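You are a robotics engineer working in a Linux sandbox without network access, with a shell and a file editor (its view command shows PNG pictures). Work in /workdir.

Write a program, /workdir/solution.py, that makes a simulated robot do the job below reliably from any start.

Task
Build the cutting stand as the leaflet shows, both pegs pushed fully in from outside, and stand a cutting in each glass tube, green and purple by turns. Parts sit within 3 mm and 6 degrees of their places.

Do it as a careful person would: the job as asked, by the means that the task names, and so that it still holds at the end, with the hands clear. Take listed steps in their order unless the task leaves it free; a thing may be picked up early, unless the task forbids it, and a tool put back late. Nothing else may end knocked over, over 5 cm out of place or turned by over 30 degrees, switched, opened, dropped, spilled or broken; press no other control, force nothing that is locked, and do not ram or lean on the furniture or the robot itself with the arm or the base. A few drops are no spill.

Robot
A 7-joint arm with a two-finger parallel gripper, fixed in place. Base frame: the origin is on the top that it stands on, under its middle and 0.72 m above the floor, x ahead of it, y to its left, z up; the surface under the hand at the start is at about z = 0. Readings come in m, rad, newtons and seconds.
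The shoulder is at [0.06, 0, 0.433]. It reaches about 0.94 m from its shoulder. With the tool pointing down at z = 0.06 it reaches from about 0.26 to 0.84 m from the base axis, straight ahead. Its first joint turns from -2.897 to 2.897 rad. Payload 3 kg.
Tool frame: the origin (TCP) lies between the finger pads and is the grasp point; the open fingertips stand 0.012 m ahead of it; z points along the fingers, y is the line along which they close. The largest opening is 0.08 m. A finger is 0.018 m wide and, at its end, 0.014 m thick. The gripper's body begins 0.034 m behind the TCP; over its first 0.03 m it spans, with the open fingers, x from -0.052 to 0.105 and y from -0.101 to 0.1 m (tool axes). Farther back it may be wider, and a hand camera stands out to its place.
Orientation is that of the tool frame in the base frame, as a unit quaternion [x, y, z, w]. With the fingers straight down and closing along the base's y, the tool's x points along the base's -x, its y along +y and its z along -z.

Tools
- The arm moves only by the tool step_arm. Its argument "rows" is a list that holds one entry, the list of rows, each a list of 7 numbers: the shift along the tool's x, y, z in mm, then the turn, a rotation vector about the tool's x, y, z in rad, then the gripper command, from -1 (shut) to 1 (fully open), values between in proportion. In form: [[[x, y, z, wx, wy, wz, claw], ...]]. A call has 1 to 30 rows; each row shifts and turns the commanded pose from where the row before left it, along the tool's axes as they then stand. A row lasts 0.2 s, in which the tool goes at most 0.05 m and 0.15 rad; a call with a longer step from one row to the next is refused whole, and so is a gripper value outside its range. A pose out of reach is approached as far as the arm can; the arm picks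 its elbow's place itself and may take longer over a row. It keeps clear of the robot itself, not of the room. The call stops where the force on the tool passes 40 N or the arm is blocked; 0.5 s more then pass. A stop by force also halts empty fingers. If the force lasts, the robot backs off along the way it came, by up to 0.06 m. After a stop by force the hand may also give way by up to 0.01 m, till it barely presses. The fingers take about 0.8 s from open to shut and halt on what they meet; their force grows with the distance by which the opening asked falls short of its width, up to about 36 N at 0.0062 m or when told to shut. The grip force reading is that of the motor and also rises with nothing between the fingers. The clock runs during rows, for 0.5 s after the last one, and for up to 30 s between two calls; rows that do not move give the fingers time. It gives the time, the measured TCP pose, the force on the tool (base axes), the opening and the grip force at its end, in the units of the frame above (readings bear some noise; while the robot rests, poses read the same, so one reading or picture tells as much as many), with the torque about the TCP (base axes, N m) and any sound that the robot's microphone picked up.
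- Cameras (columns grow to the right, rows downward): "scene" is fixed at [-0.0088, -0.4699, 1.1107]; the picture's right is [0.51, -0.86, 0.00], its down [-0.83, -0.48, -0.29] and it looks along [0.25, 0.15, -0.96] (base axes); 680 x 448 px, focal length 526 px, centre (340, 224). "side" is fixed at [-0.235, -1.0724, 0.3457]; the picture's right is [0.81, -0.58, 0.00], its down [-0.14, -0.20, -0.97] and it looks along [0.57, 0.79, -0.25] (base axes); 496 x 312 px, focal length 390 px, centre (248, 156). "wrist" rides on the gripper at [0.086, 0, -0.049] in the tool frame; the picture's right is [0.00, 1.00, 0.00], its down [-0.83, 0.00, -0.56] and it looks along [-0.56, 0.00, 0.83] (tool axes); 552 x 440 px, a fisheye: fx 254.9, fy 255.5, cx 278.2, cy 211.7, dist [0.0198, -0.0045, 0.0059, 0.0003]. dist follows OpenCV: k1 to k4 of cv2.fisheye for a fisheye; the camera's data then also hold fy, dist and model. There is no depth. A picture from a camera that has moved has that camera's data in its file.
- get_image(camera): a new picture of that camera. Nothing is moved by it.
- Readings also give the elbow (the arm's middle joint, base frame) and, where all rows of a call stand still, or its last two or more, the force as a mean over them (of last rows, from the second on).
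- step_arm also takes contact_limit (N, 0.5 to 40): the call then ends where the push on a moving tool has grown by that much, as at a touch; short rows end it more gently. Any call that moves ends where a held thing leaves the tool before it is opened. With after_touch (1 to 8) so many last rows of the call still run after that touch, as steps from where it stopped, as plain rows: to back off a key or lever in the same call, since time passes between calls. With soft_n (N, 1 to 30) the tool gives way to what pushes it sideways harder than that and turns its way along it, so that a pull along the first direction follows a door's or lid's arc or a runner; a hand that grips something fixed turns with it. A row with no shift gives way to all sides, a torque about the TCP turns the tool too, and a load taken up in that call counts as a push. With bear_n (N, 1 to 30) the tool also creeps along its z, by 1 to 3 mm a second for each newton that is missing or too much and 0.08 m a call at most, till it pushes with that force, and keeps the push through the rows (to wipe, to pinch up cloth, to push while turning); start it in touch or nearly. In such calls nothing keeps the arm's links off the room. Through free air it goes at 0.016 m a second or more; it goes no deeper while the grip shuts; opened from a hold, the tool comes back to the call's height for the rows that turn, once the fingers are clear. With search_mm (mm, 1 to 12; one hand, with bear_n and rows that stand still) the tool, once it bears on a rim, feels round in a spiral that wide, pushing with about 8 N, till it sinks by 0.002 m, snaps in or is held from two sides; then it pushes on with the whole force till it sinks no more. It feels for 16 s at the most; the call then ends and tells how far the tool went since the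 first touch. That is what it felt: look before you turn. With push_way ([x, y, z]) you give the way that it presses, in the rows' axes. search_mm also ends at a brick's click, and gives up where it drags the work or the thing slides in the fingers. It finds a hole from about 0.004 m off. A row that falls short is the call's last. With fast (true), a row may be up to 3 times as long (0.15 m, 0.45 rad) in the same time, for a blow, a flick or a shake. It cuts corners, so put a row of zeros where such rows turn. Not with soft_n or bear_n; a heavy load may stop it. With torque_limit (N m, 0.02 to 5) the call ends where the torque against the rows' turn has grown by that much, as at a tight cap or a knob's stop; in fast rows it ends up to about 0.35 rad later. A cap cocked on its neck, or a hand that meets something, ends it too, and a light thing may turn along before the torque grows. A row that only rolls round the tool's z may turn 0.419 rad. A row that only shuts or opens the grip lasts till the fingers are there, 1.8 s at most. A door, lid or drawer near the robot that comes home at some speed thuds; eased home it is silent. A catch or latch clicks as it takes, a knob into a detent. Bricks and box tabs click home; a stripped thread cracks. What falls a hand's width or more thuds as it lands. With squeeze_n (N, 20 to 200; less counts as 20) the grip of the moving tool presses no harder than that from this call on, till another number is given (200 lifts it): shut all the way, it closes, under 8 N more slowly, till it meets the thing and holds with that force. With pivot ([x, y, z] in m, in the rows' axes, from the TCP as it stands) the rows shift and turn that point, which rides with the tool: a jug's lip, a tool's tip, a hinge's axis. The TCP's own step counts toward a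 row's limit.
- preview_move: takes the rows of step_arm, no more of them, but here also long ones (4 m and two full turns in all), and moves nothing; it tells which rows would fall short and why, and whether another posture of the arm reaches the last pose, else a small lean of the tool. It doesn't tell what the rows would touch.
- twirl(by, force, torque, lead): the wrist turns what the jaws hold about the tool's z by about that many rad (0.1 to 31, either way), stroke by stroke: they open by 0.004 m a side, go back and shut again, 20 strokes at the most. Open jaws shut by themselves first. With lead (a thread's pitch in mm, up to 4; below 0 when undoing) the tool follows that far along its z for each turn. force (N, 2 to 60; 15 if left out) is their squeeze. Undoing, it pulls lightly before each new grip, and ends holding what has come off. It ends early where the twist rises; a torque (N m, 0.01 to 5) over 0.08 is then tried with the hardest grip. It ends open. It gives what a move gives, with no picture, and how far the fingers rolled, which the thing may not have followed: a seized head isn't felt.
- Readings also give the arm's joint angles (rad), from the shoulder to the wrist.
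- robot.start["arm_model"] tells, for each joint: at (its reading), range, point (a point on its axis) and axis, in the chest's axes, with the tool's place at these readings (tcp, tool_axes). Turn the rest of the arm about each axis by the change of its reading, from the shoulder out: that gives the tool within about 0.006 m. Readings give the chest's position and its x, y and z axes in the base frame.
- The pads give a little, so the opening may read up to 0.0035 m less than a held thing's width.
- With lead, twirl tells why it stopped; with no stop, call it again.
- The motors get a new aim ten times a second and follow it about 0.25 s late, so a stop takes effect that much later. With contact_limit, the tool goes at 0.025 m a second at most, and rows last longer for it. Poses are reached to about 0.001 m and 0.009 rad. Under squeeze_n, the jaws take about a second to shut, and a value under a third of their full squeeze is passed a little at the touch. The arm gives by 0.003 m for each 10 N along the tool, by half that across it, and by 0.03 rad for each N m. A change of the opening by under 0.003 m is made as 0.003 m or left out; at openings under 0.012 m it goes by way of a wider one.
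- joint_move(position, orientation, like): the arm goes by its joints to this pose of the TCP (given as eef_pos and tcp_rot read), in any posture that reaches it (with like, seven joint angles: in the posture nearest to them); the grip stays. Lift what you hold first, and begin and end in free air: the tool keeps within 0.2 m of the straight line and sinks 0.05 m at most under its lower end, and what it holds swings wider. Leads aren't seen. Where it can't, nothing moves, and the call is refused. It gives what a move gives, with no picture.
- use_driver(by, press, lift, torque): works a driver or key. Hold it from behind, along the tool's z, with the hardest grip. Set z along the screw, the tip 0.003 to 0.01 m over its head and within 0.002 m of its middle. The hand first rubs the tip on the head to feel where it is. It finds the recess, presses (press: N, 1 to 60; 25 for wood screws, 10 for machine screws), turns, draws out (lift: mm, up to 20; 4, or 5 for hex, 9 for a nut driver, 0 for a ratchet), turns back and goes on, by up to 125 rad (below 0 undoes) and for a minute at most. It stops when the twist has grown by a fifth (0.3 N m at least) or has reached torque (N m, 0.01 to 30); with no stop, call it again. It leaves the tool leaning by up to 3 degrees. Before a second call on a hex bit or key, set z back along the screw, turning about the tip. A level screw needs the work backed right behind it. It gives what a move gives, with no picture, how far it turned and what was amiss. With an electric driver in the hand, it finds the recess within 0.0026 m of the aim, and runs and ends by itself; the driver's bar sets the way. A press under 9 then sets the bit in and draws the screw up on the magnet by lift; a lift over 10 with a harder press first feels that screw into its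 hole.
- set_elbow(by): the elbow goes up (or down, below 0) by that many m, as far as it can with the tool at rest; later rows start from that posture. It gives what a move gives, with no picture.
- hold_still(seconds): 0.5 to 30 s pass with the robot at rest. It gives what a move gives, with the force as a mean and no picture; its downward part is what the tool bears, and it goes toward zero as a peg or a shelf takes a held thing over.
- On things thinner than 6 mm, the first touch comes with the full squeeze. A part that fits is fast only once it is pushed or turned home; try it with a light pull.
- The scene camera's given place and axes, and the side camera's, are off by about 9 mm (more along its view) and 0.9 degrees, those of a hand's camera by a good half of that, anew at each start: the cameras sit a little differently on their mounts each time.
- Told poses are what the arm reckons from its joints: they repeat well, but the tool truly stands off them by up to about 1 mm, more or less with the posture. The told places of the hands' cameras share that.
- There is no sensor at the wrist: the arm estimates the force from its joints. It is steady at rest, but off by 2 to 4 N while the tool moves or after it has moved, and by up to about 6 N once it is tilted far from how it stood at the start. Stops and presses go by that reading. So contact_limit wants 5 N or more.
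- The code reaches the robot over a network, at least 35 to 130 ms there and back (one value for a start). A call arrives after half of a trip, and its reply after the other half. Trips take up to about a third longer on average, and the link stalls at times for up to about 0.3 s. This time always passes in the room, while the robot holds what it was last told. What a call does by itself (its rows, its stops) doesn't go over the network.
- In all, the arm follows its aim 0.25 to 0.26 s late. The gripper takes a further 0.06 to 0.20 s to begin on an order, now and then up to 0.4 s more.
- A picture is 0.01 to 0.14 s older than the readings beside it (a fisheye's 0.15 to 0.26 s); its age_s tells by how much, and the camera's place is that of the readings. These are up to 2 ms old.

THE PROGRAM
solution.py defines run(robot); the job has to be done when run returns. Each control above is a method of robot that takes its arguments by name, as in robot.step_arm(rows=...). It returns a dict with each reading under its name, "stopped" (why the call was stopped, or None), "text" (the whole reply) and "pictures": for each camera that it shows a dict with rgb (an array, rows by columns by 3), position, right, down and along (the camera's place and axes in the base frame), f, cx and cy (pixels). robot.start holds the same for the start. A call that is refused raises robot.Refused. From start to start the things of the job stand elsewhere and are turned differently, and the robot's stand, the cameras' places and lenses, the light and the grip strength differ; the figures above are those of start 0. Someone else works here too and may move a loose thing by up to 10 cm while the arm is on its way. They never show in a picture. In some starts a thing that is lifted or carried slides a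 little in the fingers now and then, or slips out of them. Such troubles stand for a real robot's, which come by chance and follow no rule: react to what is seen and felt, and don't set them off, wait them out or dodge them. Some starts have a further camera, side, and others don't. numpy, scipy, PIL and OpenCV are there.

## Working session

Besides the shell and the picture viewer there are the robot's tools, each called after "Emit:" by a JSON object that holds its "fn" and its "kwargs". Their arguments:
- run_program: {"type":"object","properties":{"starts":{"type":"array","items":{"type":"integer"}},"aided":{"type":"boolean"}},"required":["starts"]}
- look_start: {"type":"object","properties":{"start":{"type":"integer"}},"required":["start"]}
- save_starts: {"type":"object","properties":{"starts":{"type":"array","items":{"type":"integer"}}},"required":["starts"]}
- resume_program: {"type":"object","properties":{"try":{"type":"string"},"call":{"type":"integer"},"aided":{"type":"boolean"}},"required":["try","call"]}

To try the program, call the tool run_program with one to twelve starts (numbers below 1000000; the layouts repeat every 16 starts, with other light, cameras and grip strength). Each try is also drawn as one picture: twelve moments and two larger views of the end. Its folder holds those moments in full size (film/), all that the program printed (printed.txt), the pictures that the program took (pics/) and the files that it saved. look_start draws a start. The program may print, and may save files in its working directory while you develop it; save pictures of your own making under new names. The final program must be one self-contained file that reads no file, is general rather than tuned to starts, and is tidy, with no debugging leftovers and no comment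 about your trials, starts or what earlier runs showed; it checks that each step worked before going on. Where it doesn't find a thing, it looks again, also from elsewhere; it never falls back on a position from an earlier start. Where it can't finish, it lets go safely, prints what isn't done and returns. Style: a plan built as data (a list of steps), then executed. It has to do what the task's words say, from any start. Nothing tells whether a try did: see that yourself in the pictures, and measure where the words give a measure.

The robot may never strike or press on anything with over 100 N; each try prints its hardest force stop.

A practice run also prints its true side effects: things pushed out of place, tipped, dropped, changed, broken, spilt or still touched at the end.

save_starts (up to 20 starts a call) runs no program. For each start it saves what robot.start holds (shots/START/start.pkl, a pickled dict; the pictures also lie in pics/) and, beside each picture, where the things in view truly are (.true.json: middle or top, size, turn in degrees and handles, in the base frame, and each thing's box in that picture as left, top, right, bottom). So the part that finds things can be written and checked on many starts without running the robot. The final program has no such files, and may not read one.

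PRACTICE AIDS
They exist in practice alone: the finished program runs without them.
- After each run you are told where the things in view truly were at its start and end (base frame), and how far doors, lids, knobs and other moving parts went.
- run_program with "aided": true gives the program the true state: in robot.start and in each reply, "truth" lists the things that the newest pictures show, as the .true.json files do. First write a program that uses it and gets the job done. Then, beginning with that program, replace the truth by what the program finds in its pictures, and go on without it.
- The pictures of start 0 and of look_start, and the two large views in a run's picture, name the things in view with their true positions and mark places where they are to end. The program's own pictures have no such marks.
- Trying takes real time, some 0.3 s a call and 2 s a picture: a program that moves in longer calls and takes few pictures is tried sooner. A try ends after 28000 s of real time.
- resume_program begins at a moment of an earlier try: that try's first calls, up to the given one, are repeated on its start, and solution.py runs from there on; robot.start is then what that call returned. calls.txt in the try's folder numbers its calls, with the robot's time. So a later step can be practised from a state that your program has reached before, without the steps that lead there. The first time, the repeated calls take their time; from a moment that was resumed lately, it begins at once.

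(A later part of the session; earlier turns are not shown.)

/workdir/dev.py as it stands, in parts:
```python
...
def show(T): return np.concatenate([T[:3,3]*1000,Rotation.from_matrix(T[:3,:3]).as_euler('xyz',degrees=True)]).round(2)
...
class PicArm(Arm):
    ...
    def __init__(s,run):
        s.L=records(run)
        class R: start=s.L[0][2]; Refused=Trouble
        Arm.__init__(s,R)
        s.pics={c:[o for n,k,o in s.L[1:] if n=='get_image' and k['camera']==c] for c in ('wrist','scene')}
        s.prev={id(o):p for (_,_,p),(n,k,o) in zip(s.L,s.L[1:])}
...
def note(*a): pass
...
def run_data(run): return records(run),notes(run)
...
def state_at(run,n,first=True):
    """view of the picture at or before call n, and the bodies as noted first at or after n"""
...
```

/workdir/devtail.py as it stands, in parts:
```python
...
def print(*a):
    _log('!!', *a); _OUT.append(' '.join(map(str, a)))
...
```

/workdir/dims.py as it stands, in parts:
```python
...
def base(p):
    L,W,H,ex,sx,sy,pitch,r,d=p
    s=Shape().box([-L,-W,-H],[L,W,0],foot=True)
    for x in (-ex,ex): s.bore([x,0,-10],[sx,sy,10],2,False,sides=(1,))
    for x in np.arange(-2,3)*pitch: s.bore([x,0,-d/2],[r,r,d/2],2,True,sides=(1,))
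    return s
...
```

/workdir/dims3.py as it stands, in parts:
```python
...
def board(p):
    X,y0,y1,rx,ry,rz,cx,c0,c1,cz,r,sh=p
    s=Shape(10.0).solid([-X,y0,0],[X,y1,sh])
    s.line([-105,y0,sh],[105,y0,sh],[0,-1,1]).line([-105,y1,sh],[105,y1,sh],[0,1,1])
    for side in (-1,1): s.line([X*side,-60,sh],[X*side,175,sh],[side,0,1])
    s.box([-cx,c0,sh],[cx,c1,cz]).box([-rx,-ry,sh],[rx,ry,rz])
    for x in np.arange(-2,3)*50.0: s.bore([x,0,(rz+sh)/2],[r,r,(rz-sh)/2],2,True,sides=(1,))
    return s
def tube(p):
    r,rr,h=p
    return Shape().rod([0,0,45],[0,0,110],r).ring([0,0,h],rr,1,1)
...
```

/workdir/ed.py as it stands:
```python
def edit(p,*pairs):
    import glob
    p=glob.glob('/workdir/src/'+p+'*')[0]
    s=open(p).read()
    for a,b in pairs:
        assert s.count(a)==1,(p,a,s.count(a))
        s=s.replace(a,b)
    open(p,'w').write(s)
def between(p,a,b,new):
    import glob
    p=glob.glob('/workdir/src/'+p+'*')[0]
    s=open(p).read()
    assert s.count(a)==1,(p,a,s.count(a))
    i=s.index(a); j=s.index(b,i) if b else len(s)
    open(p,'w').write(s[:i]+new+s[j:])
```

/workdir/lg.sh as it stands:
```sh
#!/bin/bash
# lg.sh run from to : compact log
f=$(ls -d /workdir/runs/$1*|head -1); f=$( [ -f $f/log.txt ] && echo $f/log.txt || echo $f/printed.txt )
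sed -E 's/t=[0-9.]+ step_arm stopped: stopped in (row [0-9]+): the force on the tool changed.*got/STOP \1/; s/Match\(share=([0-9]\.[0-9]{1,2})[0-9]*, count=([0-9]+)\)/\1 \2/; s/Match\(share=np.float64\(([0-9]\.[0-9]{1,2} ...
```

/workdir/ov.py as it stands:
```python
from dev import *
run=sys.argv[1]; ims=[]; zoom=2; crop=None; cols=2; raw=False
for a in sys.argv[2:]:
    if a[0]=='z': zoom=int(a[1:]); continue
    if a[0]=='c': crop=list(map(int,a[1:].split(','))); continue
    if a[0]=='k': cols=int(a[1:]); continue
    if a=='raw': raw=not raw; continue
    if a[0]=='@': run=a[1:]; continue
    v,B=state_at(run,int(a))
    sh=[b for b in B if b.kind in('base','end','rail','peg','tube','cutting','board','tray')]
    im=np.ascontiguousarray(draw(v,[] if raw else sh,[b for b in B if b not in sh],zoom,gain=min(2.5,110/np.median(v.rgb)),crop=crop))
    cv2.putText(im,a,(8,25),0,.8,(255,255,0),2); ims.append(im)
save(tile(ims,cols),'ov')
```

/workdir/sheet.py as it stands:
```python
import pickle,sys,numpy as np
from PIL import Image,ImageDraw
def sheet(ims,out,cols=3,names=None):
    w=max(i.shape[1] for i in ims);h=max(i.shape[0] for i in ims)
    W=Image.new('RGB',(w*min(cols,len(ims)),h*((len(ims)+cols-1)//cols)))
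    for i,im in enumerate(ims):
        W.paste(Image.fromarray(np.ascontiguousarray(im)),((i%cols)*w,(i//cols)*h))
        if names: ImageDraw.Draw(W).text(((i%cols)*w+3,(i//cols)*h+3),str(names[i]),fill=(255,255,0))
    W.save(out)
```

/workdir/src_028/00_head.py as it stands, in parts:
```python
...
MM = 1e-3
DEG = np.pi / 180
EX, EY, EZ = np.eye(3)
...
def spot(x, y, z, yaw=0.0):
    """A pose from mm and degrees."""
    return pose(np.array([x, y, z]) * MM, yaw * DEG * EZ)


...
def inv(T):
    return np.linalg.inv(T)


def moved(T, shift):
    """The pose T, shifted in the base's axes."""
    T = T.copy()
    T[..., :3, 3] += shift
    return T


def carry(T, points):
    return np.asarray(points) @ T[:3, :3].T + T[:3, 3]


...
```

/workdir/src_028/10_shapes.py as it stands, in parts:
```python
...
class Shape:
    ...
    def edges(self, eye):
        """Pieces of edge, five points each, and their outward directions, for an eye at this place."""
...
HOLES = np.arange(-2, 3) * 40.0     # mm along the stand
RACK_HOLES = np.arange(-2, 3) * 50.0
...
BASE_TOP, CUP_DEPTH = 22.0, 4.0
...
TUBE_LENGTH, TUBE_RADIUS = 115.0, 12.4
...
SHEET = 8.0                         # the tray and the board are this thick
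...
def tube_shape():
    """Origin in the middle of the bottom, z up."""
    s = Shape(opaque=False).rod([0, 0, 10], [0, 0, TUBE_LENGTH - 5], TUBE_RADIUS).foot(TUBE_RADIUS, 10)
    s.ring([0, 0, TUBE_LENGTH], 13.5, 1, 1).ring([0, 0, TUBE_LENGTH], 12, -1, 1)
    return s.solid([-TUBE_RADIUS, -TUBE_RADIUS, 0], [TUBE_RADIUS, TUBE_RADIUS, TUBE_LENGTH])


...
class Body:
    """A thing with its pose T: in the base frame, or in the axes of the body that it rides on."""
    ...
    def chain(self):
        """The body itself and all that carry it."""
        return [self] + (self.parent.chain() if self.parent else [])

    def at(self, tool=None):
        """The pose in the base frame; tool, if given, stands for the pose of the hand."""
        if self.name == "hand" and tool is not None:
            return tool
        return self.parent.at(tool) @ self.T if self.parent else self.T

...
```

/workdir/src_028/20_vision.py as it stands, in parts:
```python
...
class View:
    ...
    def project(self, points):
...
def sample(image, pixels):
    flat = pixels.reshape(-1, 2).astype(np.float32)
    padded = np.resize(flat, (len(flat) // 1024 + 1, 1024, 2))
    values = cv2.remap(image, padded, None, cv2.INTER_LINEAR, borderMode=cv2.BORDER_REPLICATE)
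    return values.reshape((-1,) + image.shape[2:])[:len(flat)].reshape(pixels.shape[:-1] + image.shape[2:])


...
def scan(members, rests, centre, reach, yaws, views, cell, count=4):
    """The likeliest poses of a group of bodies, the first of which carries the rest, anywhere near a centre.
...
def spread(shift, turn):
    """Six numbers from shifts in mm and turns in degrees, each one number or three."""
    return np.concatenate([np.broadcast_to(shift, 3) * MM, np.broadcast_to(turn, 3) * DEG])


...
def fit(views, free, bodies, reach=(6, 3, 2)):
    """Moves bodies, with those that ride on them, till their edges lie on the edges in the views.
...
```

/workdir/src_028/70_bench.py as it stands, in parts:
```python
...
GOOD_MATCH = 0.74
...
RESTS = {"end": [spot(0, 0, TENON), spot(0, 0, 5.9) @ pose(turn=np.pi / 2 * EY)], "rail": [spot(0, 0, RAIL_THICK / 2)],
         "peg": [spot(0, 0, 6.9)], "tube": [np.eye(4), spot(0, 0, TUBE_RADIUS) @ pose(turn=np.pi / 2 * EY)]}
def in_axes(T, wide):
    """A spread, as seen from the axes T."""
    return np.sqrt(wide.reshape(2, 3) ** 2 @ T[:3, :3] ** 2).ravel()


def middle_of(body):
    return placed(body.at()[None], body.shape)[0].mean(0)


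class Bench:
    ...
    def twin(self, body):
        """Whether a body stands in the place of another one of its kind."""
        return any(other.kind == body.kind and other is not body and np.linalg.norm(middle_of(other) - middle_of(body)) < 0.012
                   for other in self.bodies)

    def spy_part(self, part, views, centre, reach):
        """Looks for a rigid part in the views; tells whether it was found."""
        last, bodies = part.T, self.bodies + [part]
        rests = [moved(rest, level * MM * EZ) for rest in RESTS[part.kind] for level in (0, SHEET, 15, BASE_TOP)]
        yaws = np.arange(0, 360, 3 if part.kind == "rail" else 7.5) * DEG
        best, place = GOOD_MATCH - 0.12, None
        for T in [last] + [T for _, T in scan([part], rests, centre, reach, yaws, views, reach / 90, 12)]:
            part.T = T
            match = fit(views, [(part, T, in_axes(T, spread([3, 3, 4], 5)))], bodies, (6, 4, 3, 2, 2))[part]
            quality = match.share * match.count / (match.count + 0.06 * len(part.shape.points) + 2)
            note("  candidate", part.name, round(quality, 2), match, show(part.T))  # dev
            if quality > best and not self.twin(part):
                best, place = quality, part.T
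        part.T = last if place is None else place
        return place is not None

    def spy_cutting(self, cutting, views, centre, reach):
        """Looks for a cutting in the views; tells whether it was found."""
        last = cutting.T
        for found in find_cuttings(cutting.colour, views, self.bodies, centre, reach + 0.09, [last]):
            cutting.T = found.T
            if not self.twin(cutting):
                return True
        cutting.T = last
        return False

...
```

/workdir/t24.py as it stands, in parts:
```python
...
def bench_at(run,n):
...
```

View /workdir/v/ov.png

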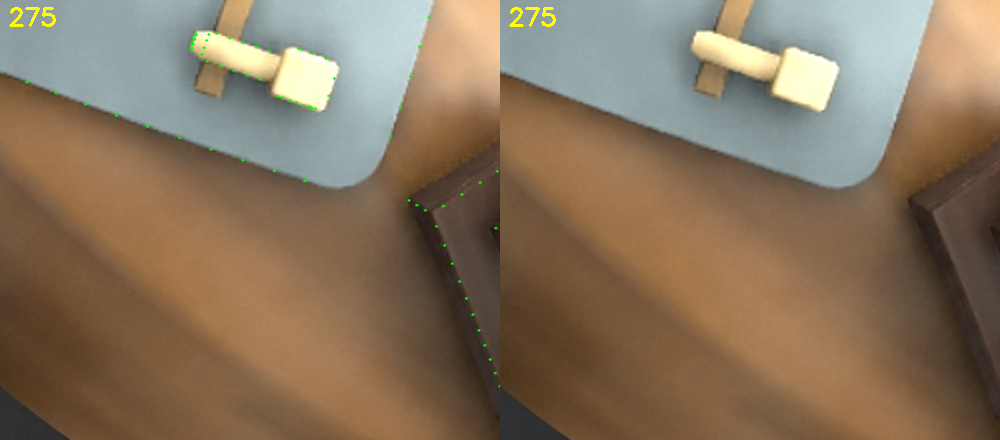

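```bash
cd /workdir && cat src/20_vision.py
```

```text
# ---------------------------------------------------------------- pictures

CAMERA = pose([0.086, 0, -0.0489]) @ pose(turn=-34.22 * DEG * EY) @ pose(turn=90 * DEG * EZ)


class Mount:
    """How a camera truly sits, as against what is told of it."""

    def __init__(self):
        self.T = np.eye(4)


class View:
    """One picture, with its camera's pose and lens, and the pose and opening of the hand when it was taken."""

    def __init__(self, picture, mount, tool, opening):
        self.rgb = np.asarray(picture["rgb"])[..., :3].astype(np.float32)
        self.told = frame(picture["position"], picture["along"], np.asarray(picture["right"], float))
        self.mount, self.tool = mount, tool
        self.focal = np.array([picture["f"], picture.get("fy", picture["f"])], float)
        self.centre = np.array([picture["cx"], picture["cy"]], float)
        self.dist = picture["dist"] if picture.get("model") == "fisheye" else None
        self.size = np.array(self.rgb.shape[1::-1])
        on_hand = gap(self.told, tool @ CAMERA)[0] < 0.02
        self.hand = Body("hand", hand_shape(opening, camera=not on_hand))
        if on_hand:
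            self.tool = tool.copy()
            self.tool[:3, :3] = self.told[:3, :3] @ CAMERA[:3, :3].T
            self.told = self.tool @ CAMERA

    def imagined(self, tool):
        """The hand camera's view from another pose of the tool, without a picture."""
        view = copy.copy(self)
        view.tool, view.told = tool, tool @ CAMERA
        return view

    @property
    def T(self):
        return self.told @ self.mount.T

    @property
    def eye(self):
        return self.T[:3, 3]

    def _bend(self, angle):
        return np.polyval(list(self.dist[::-1]) + [1], np.minimum(angle, 1.3) ** 2)

    def project(self, points):
        T = self.T
        c = (points - T[:3, 3]) @ T[:3, :3]
        if self.dist is None:
            return self.centre + self.focal * c[..., :2] / np.maximum(c[..., 2:], 1e-6)
        off = np.maximum(np.hypot(c[..., :1], c[..., 1:2]), 1e-9)
        angle = np.arctan2(off, c[..., 2:])
        return self.centre + self.focal * c[..., :2] * (angle * self._bend(angle) / off)

    def rays(self, pixels):
        """Directions in the base frame."""
        p = (np.asarray(pixels, float) - self.centre) / self.focal
        if self.dist is None:
            return unit(np.concatenate([p, np.ones_like(p[..., :1])], -1)) @ self.T[:3, :3].T
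        off = np.maximum(np.linalg.norm(p, axis=-1, keepdims=True), 1e-9)
        angle = off
        for _ in range(6):
            angle = off / self._bend(angle)
        return np.concatenate([p * np.sin(angle) / off, np.cos(angle)], -1) @ self.T[:3, :3].T

    def on_level(self, pixels, height):
        rays = self.rays(pixels)
        return self.eye + rays * ((height - self.eye[2]) / np.minimum(rays[..., 2:], -1e-3))

    def inside(self, pixels, border=4):
        ok = ((pixels > border) & (pixels < self.size - 1 - border)).all(-1)
        if self.dist is not None:
            ok &= np.linalg.norm(pixels - self.centre, axis=-1) < self.size[0] / 2 - 6 - border
        return ok

    def shows(self, points, bodies):
        """Which points are in the picture and not behind the hand or one of these bodies."""
        seen = self.inside(self.project(points))
        for body in [self.hand] + [b for b in bodies if b.shape.opaque]:
            if seen.any():
                back = inv(body.at(self.tool))
                seen[seen] = ~body.shape.hides(carry(back, self.eye), carry(back, points[seen]))
        return seen

    def edges(self, body, bodies):
        """The pieces of a body's edges that should show among these bodies, in the base frame."""
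        T = body.at(self.tool)
        points, outward = body.shape.edges(carry(inv(T), self.eye))
        probes = carry(T, points[:, ::2] + 0.4 * MM * outward[:, None])
        points = carry(T, points)[self.shows(probes.reshape(-1, 3), bodies).reshape(-1, 3).all(1)]
        pixels = self.project(points[:, ::2])
        overgrown = sample(foliage(self), pixels).max(1, initial=0) > 0.6
        return points[(np.linalg.norm(pixels[:, 2] - pixels[:, 0], axis=-1) > 1.2) & ~overgrown]


def sample(image, pixels):
    flat = pixels.reshape(-1, 2).astype(np.float32)
    padded = np.resize(flat, (len(flat) // 1024 + 1, 1024, 2))
    values = cv2.remap(image, padded, None, cv2.INTER_LINEAR, borderMode=cv2.BORDER_REPLICATE)
    return values.reshape((-1,) + image.shape[2:])[:len(flat)].reshape(pixels.shape[:-1] + image.shape[2:])


def edge_map(rgb, blur):
    """Edges as doubled-angle vectors of a length up to one, whichever side is the brighter."""
    smooth = cv2.GaussianBlur(rgb, (0, 0), 0.7)
    gx, gy = (cv2.Sobel(smooth, cv2.CV_32F, dx, 1 - dx, scale=1 / 8) for dx in (1, 0))
    xx, yy, xy = (gx * gx).sum(-1), (gy * gy).sum(-1), (gx * gy).sum(-1)
    faint = 1.5 + 0.035 * cv2.GaussianBlur(smooth.mean(-1), (0, 0), 3)
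    power = np.maximum(xx + yy, 0.8 * cv2.dilate(xx + yy, np.ones((3, 3), np.uint8)))
    return cv2.GaussianBlur(np.dstack([xx - yy, 2 * xy]) / (power + faint ** 2)[..., None], (0, 0), blur)


def doubled(tangent):
    """The doubled-angle vector of the normal to this direction."""
    t = unit(tangent)
    return np.stack([t[..., 1] ** 2 - t[..., 0] ** 2, -2 * t[..., 0] * t[..., 1]], -1)


def thinned(items, most):
    return items[np.linspace(0, len(items) - 1, min(most, len(items))).astype(int)]


def sweep(body, changes, views, bodies):
    """How well a body and its riders match the edges in the views after each of these small changes of its pose."""
    total, count = np.zeros(len(changes)), 0
    for view in views:
        pieces = thinned(np.concatenate([view.edges(b, bodies) for b in bodies if body in b.chain()]), 120)
        if not len(pieces):
            continue
        ends, T = view.project(pieces[:, [0, -1]]), body.at(view.tool)
        moves = T @ changes @ inv(T)
        pixels = view.project(pieces[:, 2] @ moves[:, :3, :3].transpose(0, 2, 1) + moves[:, None, :3, 3])
        match = (sample(edge_map(view.rgb, 1.5), pixels) * doubled(ends[:, 1] - ends[:, 0])).sum(-1)
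        total += (match * view.inside(pixels)).sum(1)
        count += len(pieces)
    return total / max(count, 1)


def scan(members, rests, centre, reach, yaws, views, cell, count=4):
    """The likeliest poses of a group of bodies, the first of which carries the rest, anywhere near a centre.

    rests are the ways in which it may lie, each tried at these yaws and at every cell within reach.
    """
    root, kept = members[0], members[0].T
    middle = np.array([centre[0], centre[1], 0.0])
    size, pad = int(reach / cell), int(0.27 / cell) if len(members) > 1 else int(1.3 * root.shape.radius() / cell) + 2
    across = np.arange(-size - pad, size + pad + 1) * cell
    ground = middle + np.stack(np.broadcast_arrays(across[None, :], across[:, None], 0.0), -1)

    @functools.lru_cache(None)
    def field(view, level):
        pixels = view.project(ground + level * 2 * cell * EZ)
        return cv2.split(edge_map(sample(view.rgb, pixels), 0.7) * view.inside(pixels, 6)[..., None])

    @functools.lru_cache(None)
    def outline(view, rest, sector):
        root.put(pose(middle, sector * 30 * DEG * EZ) @ rests[rest])
        pieces = np.concatenate([view.edges(member, members) for member in members])
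        return carry(inv(root.at()), thinned(pieces, 130)[:, ::2])

    found = []
    for rest, yaw in itertools.product(range(len(rests)), yaws):
        T, total, used = pose(middle, yaw * EZ) @ rests[rest], np.zeros((2 * size + 1,) * 2, np.float32), 0
        for view in views:
            pieces = carry(T, outline(view, rest, round(yaw / (30 * DEG))))
            levels = np.round(pieces[:, 1, 2] / (2 * cell))
            sight = pieces - view.eye
            flat = view.eye + sight * ((levels[:, None] * 2 * cell - view.eye[2]) / sight[..., 2])[..., None]
            corners = np.round((flat[:, 1, :2] - middle[:2]) / cell).astype(int).clip(-pad, pad) + pad
            for level, (x, y), normal in zip(levels, corners, doubled(flat[:, 2, :2] - flat[:, 0, :2])):
                for plane, share in zip(field(view, int(level)), normal):
                    cv2.scaleAdd(plane[y:y + 2 * size + 1, x:x + 2 * size + 1], share, total, total)
            used += len(pieces)
        for _ in range(count):
            _, best, _, (x, y) = cv2.minMaxLoc(total)
            found.append((best / (used + 10), moved(T, [(x - size) * cell, (y - size) * cell, 0])))
            cv2.circle(total, (x, y), int(0.015 / cell), -1.0, -1)
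    root.T, best = kept, []
    for score, T in sorted(found, key=lambda entry: -entry[0]):
        if len(best) < count and all(gap(T, other)[0] > 0.012 or gap(T, other)[1] > 0.5 for _, other in best):
            best.append((score, T))
    return best


def find_edges(view, points, reach):
    """Looks across each piece of edge; gives its normal, and the offsets and strengths of the best steps."""
    pixels = view.project(points)
    normal = unit(np.gradient(pixels, axis=1))[..., ::-1] * [-1, 1]
    offsets = np.arange(-reach - 1.5, reach + 1.6, 0.5)
    profile = sample(view.rgb, pixels[:, :, None] + offsets[:, None] * normal[:, :, None]).mean(1)
    profile = (profile[:, :-2] + 2 * profile[:, 1:-1] + profile[:, 2:]) / 4
    slope = np.linalg.norm(profile[:, 2:] - profile[:, :-2], axis=-1)
    slope /= 1.5 + 0.035 * profile.mean((1, 2))[:, None]
    left, middle, right = slope[:, :-2], slope[:, 1:-1], slope[:, 2:]
    peak = np.where((middle > left) & (middle >= right), middle, 0)
    where = offsets[3:-3] + 0.25 * (left - right) / np.minimum(left - 2 * middle + right, -1e-6)
    best = np.argsort(-peak, 1)[:, :3]
    peak, where = np.take_along_axis(peak, best, 1), np.take_along_axis(where, best, 1)
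    strength = peak ** 2 / (1 + peak ** 2) * np.sqrt(peak / np.maximum(peak[:, :1], 1e-6))
    return normal[:, 2], np.where(peak > 0, where, 0), strength


def crowded(view, points):
    """Pieces that lie so close beside another that the two blur into one."""
    pixels = view.project(points[:, ::2])
    along, length = unit(pixels[:, 2] - pixels[:, 0]), np.linalg.norm(pixels[:, 2] - pixels[:, 0], axis=-1)
    apart = pixels[None, :, 1] - pixels[:, None, 1]
    across = np.abs(apart[..., 0] * along[:, None, 1] - apart[..., 1] * along[:, None, 0])
    beside = np.abs((apart * along[:, None]).sum(-1)) < 0.7 * length[:, None]
    return (beside & (np.abs(along @ along.T) > 0.9) & (across > 0.6) & (across < 2.8)).any(1)


def spread(shift, turn):
    """Six numbers from shifts in mm and turns in degrees, each one number or three."""
    return np.concatenate([np.broadcast_to(shift, 3) * MM, np.broadcast_to(turn, 3) * DEG])


Match = collections.namedtuple("Match", "share count")


def fit(views, free, bodies, reach=(6, 3, 2)):
    """Moves bodies, with those that ride on them, till their edges lie on the edges in the views.

    free lists (body or mount, expected T, spread), the spread as six numbers in its own axes. Gives for each body
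    that was moved the share of its pieces of edge that were found, and how many of them should show.
    """
    things = [thing for thing, _, _ in free]
    shown = [body for body in bodies if any(link in things for link in body.chain())]
    stiffness = np.concatenate([wide ** -2.0 for _, _, wide in free])
    found = {body: Match(0.0, 0) for body in shown}
    for width in reach:
        rows = []
        for view, (owner, body) in itertools.product(views, enumerate(shown)):
            points = view.edges(body, bodies)
            if not len(points):
                continue
            normal, where, strength = find_edges(view, points, width)
            middle = points[:, 2]
            pull = ((view.project(middle[:, None] + 1e-5 * np.eye(3)) - view.project(middle)[:, None])
                    * normal[:, None]).sum(-1) / 1e-5
            J = np.zeros((len(points), len(things), 6))
            for index, thing in enumerate(things):
                if thing is view.mount or thing in body.chain():
                    T, sign = (view.T, -1) if thing is view.mount else (thing.at(view.tool), 1)
                    own = sign * pull @ T[:3, :3]
                    J[:, index] = np.hstack([own, np.cross(carry(inv(T), middle), own)])
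            trust = np.where(crowded(view, points), 0.15, 1.0)
            rows.append((J.reshape(len(points), -1), where, strength, trust, np.full(len(points), owner)))
        if not rows:
            break
        J, offsets, strengths, trust, owners = (np.concatenate(column) for column in zip(*rows))
        astray = np.concatenate([twist(inv(expected) @ thing.T) for thing, expected, _ in free])
        change = np.zeros(len(stiffness))
        for scale in np.geomspace(max(width / 2, 0.6), max(width / 6, 0.5), 6):
            vote = strengths / (1 + ((offsets - (J @ change)[:, None]) / scale) ** 2) ** 2
            weight = trust * vote.max(1) / max(scale, 0.7) ** 2
            aim = np.take_along_axis(offsets, vote.argmax(1)[:, None], 1)[:, 0]
            change = np.linalg.solve((J.T * weight) @ J + np.diag(stiffness), J.T @ (weight * aim) - stiffness * astray)
        for thing, (shift, turn) in zip(things, change.reshape(-1, 2, 3)):
            thing.T = thing.T @ pose(shift, turn)
        hit = (strengths * (np.abs(offsets - (J @ change)[:, None]) < 1.0)).max(1)
        for owner, body in enumerate(shown):
            mine = trust * (owners == owner)
            found[body] = Match(float(mine @ hit / max(mine.sum(), 1)), int(mine.sum()))
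    return found


def pooled(found):
    count = sum(match.count for match in found.values())
    return Match(sum(match.share * match.count for match in found.values()) / max(count, 1), count)


def mixes(shifts, turns):
    """Every mix of shifts (mm) along the three axes and turns (degrees) about them, the small ones first."""
    x = np.array(list(itertools.product(*map(np.atleast_1d, shifts + turns))), float)
    x = x[np.argsort(((x / np.maximum(np.abs(x).max(0), 1e-9)) ** 2).sum(1), kind="stable")]
    return pose(x[:, :3] * MM, x[:, 3:] * DEG)


def track(body, expected, wide, jumps, views, bodies, riders=(), doubt=0.1):
    """Measures a body that is either near its expected pose or has made one of these jumps from there.

    riders are further entries for fit; a jump has to match better by doubt. Gives the match, and whether it has jumped.
    """
    things = [body] + [thing for thing, _, _ in riders]
    before = [thing.T for thing in things]
    jump = jumps[np.argmax(sweep(body, jumps, views, bodies) * np.linspace(1, 0.85, len(jumps)))]
    trials = []
    for change, least, handicap in ((np.eye(4), 0, 0), (jump, spread(0.6, 0.35), doubt)):
        for thing, T in zip(things, [before[0] @ change] + before[1:]):
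            thing.T = T
        match = pooled(fit(views, [(body, expected @ change, np.maximum(wide, least)), *riders], bodies, (4, 3, 2, 2)))
        trials.append((match.share * match.count / (match.count + 3) - handicap, match, [thing.T for thing in things]))
    jumped = trials[1][0] > trials[0][0]
    _, match, poses = trials[int(jumped)]
    for thing, T in zip(things, poses):
        thing.T = T
    return match, jumped
```

```bash
cd /workdir && ./lg.sh 030_start27 360 366 | cut -c1-170; ./lg.sh 030_start27 457 457 | cut -c1-170;  ./py ov.py 030_start27 z1 k2 raw 363 366 454 457
```

```text
 [360] STOP row 5: the held thing left the tool; the commanded pose is now the measured one F=[-1.8, 0.2, 1.0]
!! tube 3 in the stand: the tube slipped out of the fingers
[360] === step tube 4 in the stand t 629.0 cpu 82
[366] candidate tube 0.47 0.49 72 [332.92 690.34 53.37 -1.89 1.12 92.16]
[366] candidate tube 0.58 0.61 47 [331.71 692.06 7.84 0.61 -0.42 45.]
[366] candidate tube 0.58 0.61 47 [331.71 692.06 7.84 0.32 -0.67 75.]
[366] candidate tube 0.58 0.61 47 [331.71 692.06 7.84 -0.06 -0.74 105.]
[366] candidate tube 0.58 0.61 47 [331.71 692.06 7.84 -0.74 0.06 -165.]
[366] candidate tube 0.58 0.61 47 [331.71 692.06 7.84 -0.32 0.67 -105.]
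[366] candidate tube 0.58 0.61 47 [331.71 692.06 7.84 0.67 0.32 -15.]
[366] candidate tube 0.58 0.61 47 [331.71 692.06 7.84 -0.67 -0.32 165.]
[366] candidate tube 0.58 0.61 47 [331.71 692.06 7.84 -0.61 0.42 -135.]
[366] candidate tube 0.58 0.61 47 [331.71 692.06 7.84 0.06 0.74 -75.]
[366] candidate tube 0.54 0.57 55 [328.2 700.92 20.25 0.79 -0.79 7.48]
[366] candidate tube 0.54 0.57 55 [328.2 700.92 20.25 0.29 -1.08 37.48]
[366] candidate tube 0.54 0.57 55 [328.2 700.92 20.25 -0.29 -1.08 67.49]
[366] search tube False [332.45 690.24 53.84 -0.08 -0.06 92.21]
[457] candidate tube 0.54 0.55 79 [331.83 690.33 52.29 0.79 -0.11 92.23]
[457] candidate tube 0.6 0.77 12 [329.75 698.42 18.68 179.91 88.54 -89.83]
[457] candidate tube 0.83 0.95 23 [342.19 705.1 20.46 2.16 86.34 95.53]
[457] candidate tube 0.52 0.66 12 [304.94 703.28 19.02 178.81 87.01 -88.76]
[457] candidate tube 0.66 0.71 40 [77.63 546.32 17.45 179.16 85.19 -82.57]
[457] candidate tube 0.6 0.66 29 [232.27 597.18 13.53 1.26 89.7 93.01]
[457] candidate tube 0.23 0.30 11 [329.68 689.02 33.01 179.92 88.67 -88.71]
[457] candidate tube 0.41 0.44 41 [306.07 702.03 33.12 0.05 88.33 97.55]
[457] candidate tube 0.52 0.60 21 [236.36 574.21 10.87 1.27 89.64 97.02]
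[457] candidate tube 0.34 0.39 19 [357.17 705.37 18.9 177.99 87.79 -71.85]
[457] candidate tube 0.69 0.73 44 [75.7 525.03 13.93 -179.51 86.72 -83.36]
[457] candidate tube 0.52 0.66 13 [333.37 636.31 32.54 -168.15 89.81 -80.76]
[457] candidate tube 0.41 0.49 16 [298.58 707.53 11.03 -179.64 86.42 -105.43]
[457] search tube True [342.19 705.1 20.46 2.16 86.34 95.53]
[457] take tube False None
!! tube 3 in the stand: no way to take the tube
[457] === step tube 3 in the stand t 827.9 cpu 130
[457] take tube False None
!! tube 3 in the stand: no way to take the tube
[457] === step tube 3 in the stand t 827.9 cpu 130
[457] take tube False None
!! tube 3 in the stand: no way to take the tube
[457] === step tube 3 in the stand t 827.9 cpu 130
[457] take tube False None
!! tube 3 in the stand: no way to take the tube
!! Not done: tube 3 in the stand; green cutting in tube 1; purple cutting in tube 2; green cutting in tube 3; purple cutting in tube 4; green cutting in tube 5; board bac
```

View /workdir/v/ov.png

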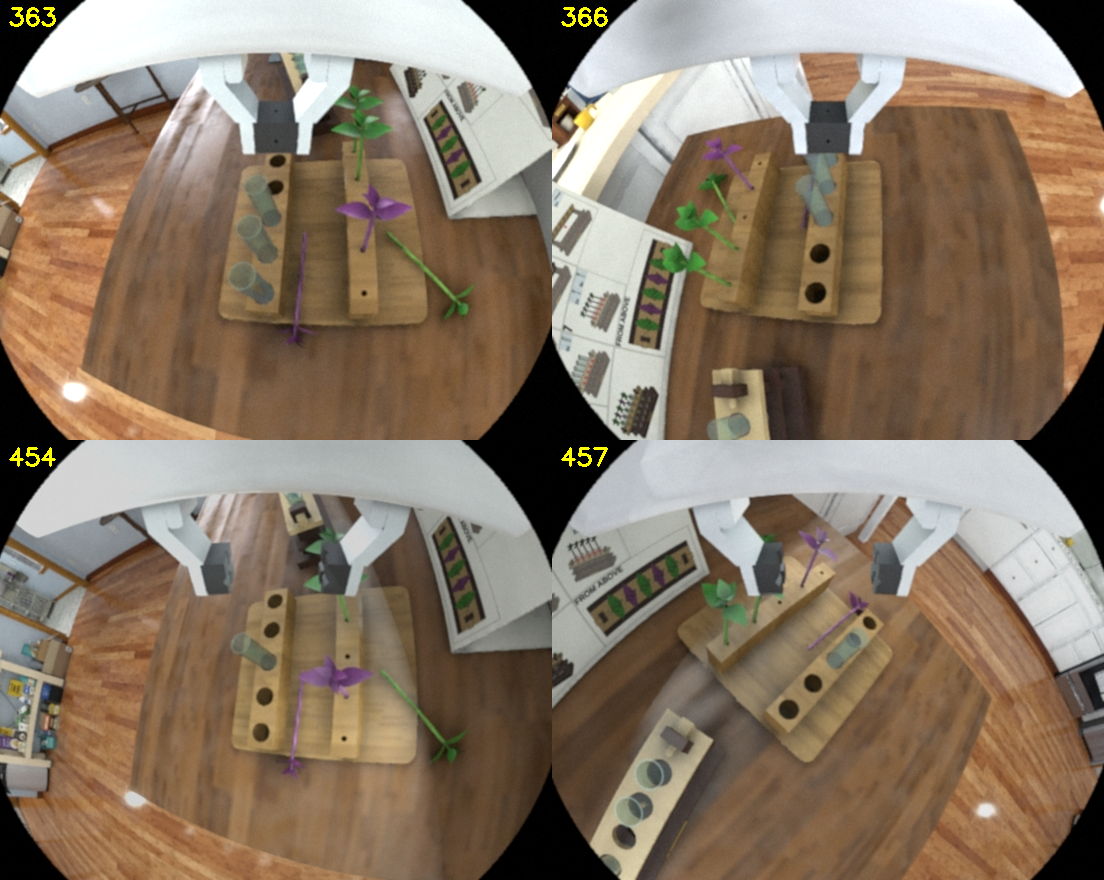

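```bash
cd /workdir && sed -n 1,60p dev.py; grep -n -A12 "def tube_shape" src/10_shapes.py; grep -n -B1 -A25 "def edges" src/10_shapes.py; grep -n -E "^(HOLES|RACK_HOLES|CUP_DEPTH|TUBE_|BASE_TOP|SHEET|LOW_SEAT|TOP_SEAT|END_)" src/10_shapes.py
```

```text
import glob,pickle,sys,json,time
_src=''.join(open(f).read() for f in sorted(glob.glob('/workdir/src/*.py')))
exec(compile(_src,'solution_dev','exec'))
from sheet import sheet
from PIL import Image
np.set_printoptions(precision=3,suppress=True,linewidth=170)
def draw(view,bodies,others=(),zoom=2,gain=1.0,flip=True,crop=None):
    im=cv2.resize(np.clip(view.rgb*gain,0,255).astype(np.uint8),None,fx=zoom,fy=zoom,interpolation=cv2.INTER_CUBIC)
    for b in bodies:
        P=view.edges(b,list(bodies)+list(others))
        held=b.chain()[-1].name=='hand'
        if getattr(b,'colour',None) is not None:
            P=np.array([[0,0,z] for z in range(0,158,6)]+[[0,y,132] for y in (-34,-22,-10,10,22,34)])*MM
            P=np.repeat(carry(b.at(view.tool),P)[:,None],5,1)
        if not len(P): continue
        uv=(view.project(P)+.5)*zoom-.5
        for u in uv[:,2]:
            if np.abs(u).max()<1e4: cv2.circle(im,tuple(int(x*16) for x in u),12 if zoom>1 else 6,(255,0,0) if held or getattr(b,'colour',None) else (0,255,0),-1,cv2.LINE_AA,4)
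    if crop is not None: im=im[crop[1]*zoom:crop[3]*zoom,crop[0]*zoom:crop[2]*zoom]
    return im[::-1,::-1] if flip and view.dist is not None else im
def toolof(o):
    T=pose(o['eef_pos']); T[:3,:3]=Rotation.from_quat(o['tcp_rot']).as_matrix(); return T
def P(x,y,z,yaw): return pose([x,y,z],[0,0,yaw*DEG])
def show(T): return np.concatenate([T[:3,3]*1000,Rotation.from_matrix(T[:3,:3]).as_euler('xyz',degrees=True)]).round(2)
def orth(view,T,xr,yr,res,grid=10,gain=1.0):
    """plane z=0 of pose T; ranges in mm; y up"""
    from PIL import ImageDraw
    xs=np.arange(xr[0],xr[1],res);ys=np.arange(yr[1],yr[0],-res)
    X,Y=np.meshgrid(xs,ys)
    uv=view.project(carry(T,np.stack([X,Y,0*X],-1)*MM)).astype(np.float32)
    im=np.clip(cv2.remap(view.rgb,uv[...,0],uv[...,1],cv2.INTER_CUBIC)*gain,0,255).astype(np.uint8)
    if grid:
        I=Image.fromarray(im);D=ImageDraw.Draw(I,'RGBA')
        for x in np.arange(np.ceil(xr[0]/grid)*grid,xr[1],grid):
            c=(x-xr[0])/res; D.line([(c,0),(c,len(ys))],fill=(0,255,255,45)); D.text((c+1,0),f'{x:.0f}',fill=(255,255,0))
        for y in np.arange(np.ceil(yr[0]/grid)*grid,yr[1],grid):
            c=(yr[1]-y)/res; D.line([(0,c),(len(xs),c)],fill=(0,255,255,45)); D.text((0,c),f'{y:.0f}',fill=(255,255,0))
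        im=np.array(I)
    return im
def true_bodies(s):
    from util import truth
    t=truth(s); g=lambda n:[x for x in t if x['name']==n]
    out={}
    b=g('cutting stand base')[0]; out['base']=Body('base',base_shape(),P(*b['centre'][:2],.022,b['yaw']))
    lo=np.array(g('lower rail')[0]['centre']); 
    if g('top rail'): y=unit((np.array(g('top rail')[0]['centre'])-lo)*[1,1,0])
    else: y=unit((lo-np.array(b['centre']))*[1,1,0])
    yw=g('lower rail')[0]['yaw']
    if heading((yw+90)*DEG)@y<0: yw+=180
    T=P(lo[0],lo[1],0,yw); out['tray']=Body('tray',tray_shape(),T)
    out['low']=Body('low',rail_shape(40.6),T@pose([0,0,.02])); out['top']=Body('top',rail_shape(28.8),T@pose([0,.087,.02]))
    for k,x in enumerate((5,85)): out[f'end{k}']=Body('end',end_shape(),T@P(x*MM,-.09,.026,90))
    for k,x in enumerate((-112,-67)): out[f'peg{k}']=Body('peg',peg_shape(),T@P(x*MM,-.0926,.015,90))
    tb=np.array([x['centre'] for x in g('glass tube')]); c=tb.mean(0); x=unit(tb[-1]-tb[0])
    if x@(c-lo)<0: x=-x
    T=frame([c[0],c[1],0],EZ,x); out['board']=Body('board',board_shape(),T)
    for k in range(5):
        out[f'tube{k}']=Body('tube',tube_shape(),T@pose([(k-2)*.05,0,.008]))
    return out
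def records(run):
199:def tube_shape():
200-    """Origin in the middle of the bottom, z up."""
201-    s = Shape(opaque=False).rod([0, 0, 10], [0, 0, TUBE_LENGTH - 5], TUBE_RADIUS).foot(TUBE_RADIUS, 10)
202-    s.ring([0, 0, TUBE_LENGTH], 13.5, 1, 1).ring([0, 0, TUBE_LENGTH], 12, -1, 1)
203-    return s.solid([-TUBE_RADIUS, -TUBE_RADIUS, 0], [TUBE_RADIUS, TUBE_RADIUS, TUBE_LENGTH])
204-
205-
206-def cutting_shape():
207-    """Origin at the cut end, z along the stem, y along the wide pair of leaves."""
208-    s = Shape(opaque=False).solid([-STEM_RADIUS, -STEM_RADIUS, 0], [STEM_RADIUS, STEM_RADIUS, LEAF_AT])
209-    s.solid([-10, -22, LEAF_AT], [10, 22, LEAF_AT + 12]).solid([-4, -34, LEAF_AT + 5], [4, 34, LEAF_AT + 12])
210-    return s.solid([-16, -10, LEAF_AT + 13], [16, 10, STEM_LENGTH])
211-
98-
99:    def edges(self, eye):
100-        """Pieces of edge, five points each, and their outward directions, for an eye at this place."""
101-        points, outward = [self.points], [self.outward]
102-        for spine, axis, radius, facing in self.rods:
103-            away = eye - spine[0, 0]
104-            away = away - axis * (away @ axis)
105-            share = min(radius / np.linalg.norm(away), 0.99)
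106-            for side in (-1, 1):
107-                normal = share * unit(away) + side * np.sqrt(1 - share ** 2) * np.cross(axis, unit(away))
108-                if (normal - 0.68 * facing) @ facing >= 0:
109-                    points.append(spine + radius * normal)
110-                    outward.append(np.tile(normal, (len(spine), 1)))
111-        for angle, radius, fillet in self.feet:
112-            side = unit(np.cross(eye, EZ))
113-            normal = np.cos(angle) * side + np.sin(angle) * np.cross(unit(eye), side)
114-            points.append((radius - fillet) * unit(normal * [1, 1, 0]) + fillet * (normal + EZ))
115-            outward.append(normal[:, 2])
116-        return np.concatenate(points), np.concatenate(outward)
117-
118-    def hides(self, eye, points):
119-        """Which points lie behind the blocks for an eye at this place."""
120-        hidden = np.zeros(len(points), bool)
121-        ray = points - eye
122-        ray[np.abs(ray) < 1e-9] = 1e-9
123-        for index, block in enumerate(self.blocks):
124-            a, b = (block[:3] - block[3:] - eye) / ray, (block[:3] + block[3:] - eye) / ray
141:HOLES = np.arange(-2, 3) * 40.0     # mm along the stand
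142:RACK_HOLES = np.arange(-2, 3) * 50.0
143:END_AT = 118.0
144:BASE_TOP, CUP_DEPTH = 22.0, 4.0
147:TUBE_LENGTH, TUBE_RADIUS = 115.0, 12.4
149:SHEET = 8.0                         # the tray and the board are this thick
```

```bash
cd /workdir && sed -n 60,110p dev.py; cat > t60.py <<'EOF'
from dev import *
import warnings; warnings.simplefilter('ignore')
def veil(tube, views, bodies):
    out=[]
    for view in views:
        pieces=view.edges(tube,bodies)[:,2]
        own=carry(inv(tube.at()),pieces)
        keep=(own[:,2]>0.01)&(own[:,2]<0.111)
        own=own[keep]
        if not len(own): continue
        c=[]
        for k in (0.55,1.45):
            rgb=sample(view.rgb,view.project(carry(tube.at(),own*[k,k,1])))
            c.append((rgb[:,1:].mean(1)-rgb[:,0])/(rgb.mean(1)+20))
        out+=list(c[0]-c[1])
    return (np.mean(out) if out else 0),len(out)
rows=[]
for run in sys.argv[1:]:
    L,N=run_data(run)
    ns=[n for n,x in enumerate(L) if x[0]=='get_image' and x[1]['camera']=='wrist']
    for n in ns[10::3]:
        try: v,B=state_at(run,n)
        except Exception as e: continue
        bd=[b for b in B if b.name=='board']; ba=[b for b in B if b.name=='base']
        if not bd or not ba or any(b.kind=='tube' and b.chain()[-1].name=='hand' for b in B): continue
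        tubes=[b for b in B if b.kind=='tube']
        if len(tubes)!=5: continue
        holes=[('rack',bd[0].at()@spot(x,0,SHEET)) for x in RACK_HOLES]
        if any(b.name=='top rail' and b.at()[2,3]>0.08 and b.chain()[-1].name!='hand' for b in B): holes+=[('stand',ba[0].at()@spot(x,0,-CUP_DEPTH)) for x in HOLES]
        for w,T in holes:
            d=np.linalg.norm(v.eye-T[:3,3]-0.08*EZ)
            if not 0.15<d<0.32: continue
            own=[b for b in tubes if np.linalg.norm(b.at()[:3,3]-T[:3,3])<0.012]
            t=Body('tube',tube_shape(),T.copy()); bodies=[b for b in B if b not in own]+[t]
            m=fit([v],[(t,T,spread([1,1,.5],[.7,.7,1]))],bodies,(3,2,2))[t]
            ve,k=veil(t,[v],bodies)
            if m.count>=15 and k>=8: rows.append((w=='rack',bool(own),m.share,ve))
R=np.array(rows,float)
for r in (1,0):
  for p in (1,0):
    s=R[(R[:,0]==r)&(R[:,1]==p)]
    print('rack' if r else 'stand','present' if p else 'absent',len(s),'share',np.percentile(s[:,2],[0,2,10,50,90,98,100]),'veil',np.percentile(s[:,3],[0,2,10,50,90,98,100]))
EOF
./py t60.py 030_start26 030_start31 030_start18 030_start22 030_start23
```

```text
def records(run):
    f=open(sorted(glob.glob(f'/workdir/runs/{run}*/rec.pkl'))[0],'rb'); out=[]
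    while True:
        try: out.append(pickle.load(f))
        except Exception: return out
class EndOfReplay(BaseException): pass
class Replay:
    class Refused(Exception): pass
    def __init__(s,run,stop=None):
        s.L=records(run); s.start=s.L[0][2]; s.n=0; s.stop=stop
    def __getattr__(s,name):
        def call(**kw):
            s.n+=1
            if s.n>=len(s.L) or (s.stop and s.n>s.stop): raise EndOfReplay()
            n,k,o=s.L[s.n]
            if n!=name: print('DIVERGED at',s.n,n,name); raise EndOfReplay()
            if isinstance(o,str): raise s.Refused(o)
            return o
        return call
RUNS={0:'005_start0',7:'005_start7',**{s:f'006_start{s}' for s in (1,2,3,4,5,6,8)},**{s:f'007_start{s}' for s in range(9,16)}}
class PicArm(Arm):
    """plays back only the pictures of a run"""
    def __init__(s,run):
        s.L=records(run)
        class R: start=s.L[0][2]; Refused=Trouble
        Arm.__init__(s,R)
        s.pics={c:[o for n,k,o in s.L[1:] if n=='get_image' and k['camera']==c] for c in ('wrist','scene')}
        s.prev={id(o):p for (_,_,p),(n,k,o) in zip(s.L,s.L[1:])}
    def glide(s,*a,**k): return True
    def look(s,camera='wrist'):
        o=s.pics[camera].pop(0); r=o
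        while 'eef_pos' not in r: r=s.prev[id(r)]
        s._note(r); v=s._view(camera,o['pictures'][camera]); s.hand.T=v.tool; return v
class PicBench(Bench):
    def look_at(s,*a,**k): return s.arm.look()
def surveyed(s):
    """bench with saved survey result and the survey's views"""
    b=PicBench(PicArm(RUNS[s])); a=b.arm
    T,M=pickle.load(open(f'/workdir/v/survey{s}.pkl','rb'))
    for n in T: getattr(b,n).T=T[n]
    for k in M: a.mounts[k].T=M[k]
    for x in (b.board,b.tray,b.base): b.bodies+=b.group(x)
    b.bodies+=[b.leaflet,b.counter]; b.counter.ride(None)
    views=[a.look() for _ in range(len(a.pics['wrist']))]
    a.look('scene'); views.append(a.look('scene'))
    return b,views
def tile(ims,cols):
    h=max(i.shape[0] for i in ims); w=max(i.shape[1] for i in ims)
    out=np.zeros((h*-(-len(ims)//cols),w*cols,3),np.uint8)
    for k,i in enumerate(ims): out[k//cols*h:k//cols*h+i.shape[0],k%cols*w:k%cols*w+i.shape[1]]=i
    return out
rack present 52 share [0.321 0.456 0.512 0.746 0.866 0.873 0.913] veil [0.011 0.014 0.036 0.238 0.325 0.346 0.363]
rack absent 113 share [0.104 0.116 0.163 0.261 0.404 0.514 0.673] veil [-0.246 -0.208 -0.065 -0.013  0.019  0.031  0.051]
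stand present 75 share [0.5   0.513 0.582 0.735 0.845 0.926 0.966] veil [0.026 0.055 0.123 0.234 0.331 0.348 0.359]
stand absent 5 share [0.252 0.252 0.254 0.322 0.457 0.471 0.474] veil [-0.087 -0.081 -0.059 -0.011  0.005  0.005  0.005]
```

```bash
cd /workdir && cat > e1.py <<'EOF'
from ed import edit,between
edit('20',
('''def pooled(found):''','''def veil(tube, views, bodies):
    """How much cooler the colours are just inside a tube's outline than just outside it, as they are behind glass."""
    found = [0.0]
    for view in views:
        points = carry(inv(tube.at()), view.edges(tube, bodies)[:, 2])
        points = points[np.abs(points[:, 2] - 0.06) < 0.05]
        rgb = sample(view.rgb, view.project(carry(tube.at(), points * np.array([[[0.55, 0.55, 1]], [[1.45, 1.45, 1]]]))))
        found += list(np.subtract(*(rgb @ [-1, 0.5, 0.5] / (rgb.mean(-1) + 20))))
    return np.mean(found)


def pooled(found):'''))
between('70','    def spy_part(','    def spy_cutting(','''    def spy_part(self, part, views, centre, reach):
        """Looks for a rigid part in the views; tells whether it was found. A tube may have dropped into a hole."""
        last, bodies, glass = part.T, self.bodies + [part], part.kind == "tube"
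        rests = [moved(rest, level * MM * EZ) for rest in RESTS[part.kind] for level in (0, SHEET, 15, BASE_TOP)]
        yaws = np.arange(0, 360, 3 if part.kind == "rail" else 7.5) * DEG
        holes = [self.board.T @ spot(x, 0, SHEET) for x in RACK_HOLES] + [self.base.T @ spot(x, 0, -CUP_DEPTH) for x in HOLES]
        best, place = GOOD_MATCH - 0.12, None
        for T in [last] + holes * glass + [T for _, T in scan([part], rests, centre, reach, yaws, views, reach / 90, 12)]:
            part.T = T
            match = fit(views, [(part, T, in_axes(T, spread([3, 3, 4], 5)))], bodies, (6, 4, 3, 2, 2))[part]
            quality = match.share * match.count / (match.count + 0.06 * len(part.shape.points) + 2)
            quality += np.clip(3 * veil(part, views, bodies) - 0.3, -0.4, 0.2) if glass else 0
            note("  candidate", part.name, round(quality, 2), match, show(part.T))  # dev
            if quality > best and not self.twin(part):
                best, place = quality, part.T
        part.T = last if place is None else place
        for T in holes[:len(RACK_HOLES)] * (glass and place is not None):
            if np.linalg.norm(middle_of(part) - carry(T, TUBE_LENGTH / 2 * MM * EZ)) < 0.012:
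                part.parent, part.T = self.board, inv(self.board.T) @ T
        return place is not None

''')
EOF
./py e1.py; sed -n 110,160p dev.py; cat > t61.py <<'EOF'
from t24 import *
import dev, warnings; warnings.simplefilter('ignore')
for run,n,ns,reach in (('030_start27',366,(363,366),.15),('030_start27',372,(369,372),.3),('030_start27',451,(448,451),.15),('030_start27',457,(454,457),.3)):
    w=bench_at(run,ns[0]-1); b=w.bench
    t=[p for p in b.parts if p.kind=='tube' and p not in b.bodies][0]
    views=[state_at(run,k)[0] for k in ns]
    out=[]; dev.note=lambda *a: out.append(a)
    f=b.spy_part(t,views,middle_of(t)*[1,1,0],reach)
    print(n,f,t.parent and t.parent.name,show(t.at()))
    for a in sorted(out,key=lambda a:-a[2])[:14:1]:
        if np.linalg.norm(a[4][:3]-[332,690,8])>8 or a is max(out,key=lambda a:a[2]): print('   ',a[2],round(a[3].share,2),a[3].count,a[4])
EOF
./py t61.py | head -60
```

```text
    return out
def save(im,name): Image.fromarray(np.ascontiguousarray(im)).save(f'/workdir/v/{name}.png')
def note(*a): pass
SHAPES={'table':table_shape,'mounting':mounting_shape,'board':board_shape,'tray':tray_shape,'base':base_shape,'leaflet':leaflet_shape,'counter':counter_shape,
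 'lower rail':lambda:rail_shape(40.6),'top rail':lambda:rail_shape(28.8),'end':end_shape,'peg':peg_shape,'tube':tube_shape,'green cutting':cutting_shape,'purple cutting':cutting_shape}
def notes(run):
    f=open(sorted(glob.glob(f'/workdir/runs/{run}*/notes.pkl'))[0],'rb'); out=[]
    while True:
        try: out.append(pickle.load(f))
        except Exception: return out
@functools.lru_cache(2)
def run_data(run): return records(run),notes(run)
def view_at(run,n,mounts):
    L,_=run_data(run)
    while L[n][0]!='get_image': n-=1
    m=n
    while isinstance(L[m][2],str) or 'eef_pos' not in L[m][2]: m-=1
    cam=L[n][1]['camera']; mt=Mount(); mt.T=mounts.get(cam,np.eye(4))
    return View(L[n][2]['pictures'][cam],mt,toolof(L[m][2]),round(L[m][2]['width'],3))
def state_at(run,n,first=True):
    """view of the picture at or before call n, and the bodies as noted first at or after n"""
    L,N=run_data(run); c=[x for x in N if x[0]>=n]; st=c[0][2] if first else [x for x in c if x[0]==c[0][0]][-1][2]
    v=view_at(run,n,st['mounts']); hand=Body('hand',None,v.tool); B=[]
    for name,kind,col,W,T,par in st['bodies']:
        if name not in SHAPES: continue
        b=Body(name,SHAPES[name](),W,kind=kind,colour=col); b.par=par
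        if par=='hand': b.parent=hand; b.T=T
        B.append(b)
    for b in B:
        if b.par and b.par!='hand': b.ride([x for x in B if x.name==b.par][0])
    return v,B
366 True board [332.3  690.57   8.     0.     0.    92.05]
    0.84 0.73 24 [328.41 790.41   7.94  -0.02   0.17  92.05]
    0.81 0.66 40 [330.51 740.1    7.25   0.51  -0.22  92.05]
    0.74 0.58 55 [328.2  700.92  20.25   0.79  -0.79   7.48]
    0.74 0.58 55 [328.2  700.92  20.25   0.29  -1.08  37.48]
372 True board [332.3  690.57   8.     0.     0.    92.05]
    0.94 0.79 48 [328.93 790.46   8.52  -0.18   0.16  92.05]
    0.92 0.78 48 [329.   790.28   8.74  -0.33  -0.15  15.  ]
    0.92 0.78 48 [329.   790.28   8.74   0.03   0.36 135.  ]
    0.92 0.78 48 [329.   790.28   8.74  -0.03  -0.36 -45.  ]
    0.9 0.77 33 [292.6  432.89  18.18   0.79   1.26 104.62]
    0.89 0.75 37 [300.66 393.73  17.85   1.84   1.44 104.63]
    0.85 0.7 46 [329.7  740.68   7.74   0.87  -0.1   92.05]
    0.71 0.53 79 [331.94 691.31  53.4    0.32  -0.6   92.2 ]
    0.6 0.62 32 [332.13 406.06  21.17  -0.98  88.63 -77.13]
    0.59 0.6 41 [ 327.1   423.33   34.63 -178.01   89.65  106.3 ]
    0.58 0.67 34 [ 327.36  419.83   20.08 -179.7    88.99  104.48]
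    0.46 0.55 25 [336.04 390.56  11.74 179.95  88.37 103.21]
    0.37 0.71 26 [312.59 355.46  15.7    2.45  -3.81 104.54]
451 True board [332.1  690.35   8.     0.     0.    92.14]
    0.71 0.58 25 [333.7  687.87   7.17   0.06   0.22  82.5 ]
    0.62 0.45 47 [330.77 690.31  54.57   0.6   -1.02  92.19]
457 True board [332.1  690.35   8.     0.     0.    92.14]
    0.99 0.85 48 [332.21 690.33   8.78   0.03  -0.04  92.14]
    0.97 0.96 23 [342.19 705.1   20.46   2.16  86.34  95.53]
    0.89 0.74 44 [  75.7   525.03   13.93 -179.51   86.72  -83.36]
    0.86 0.71 40 [ 77.63 546.32  17.45 179.16  85.19 -82.57]
    0.74 0.56 79 [331.83 690.33  52.29   0.79  -0.11  92.23]
    0.71 0.74 11 [301.91 394.2   18.64   0.13   0.3  104.71]
    0.7 0.66 11 [292.73 432.45  18.3   -0.48   0.97 104.7 ]
    0.65 0.66 13 [ 333.37  636.31   32.54 -168.15   89.81  -80.76]
    0.37 0.67 12 [304.94 703.28  19.02 178.81  87.01 -88.76]
    0.36 0.77 12 [329.75 698.42  18.68 179.91  88.54 -89.83]
    0.2 0.99 2 [312.2  355.24  18.31  -0.34   0.42 104.71]
    0.2 0.67 29 [232.27 597.18  13.53   1.26  89.7   93.01]
    0.19 0.39 48 [329.52 741.12   8.26   1.95  -0.82  92.13]
    0.12 0.6 21 [236.36 574.21  10.87   1.27  89.64  97.02]
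```

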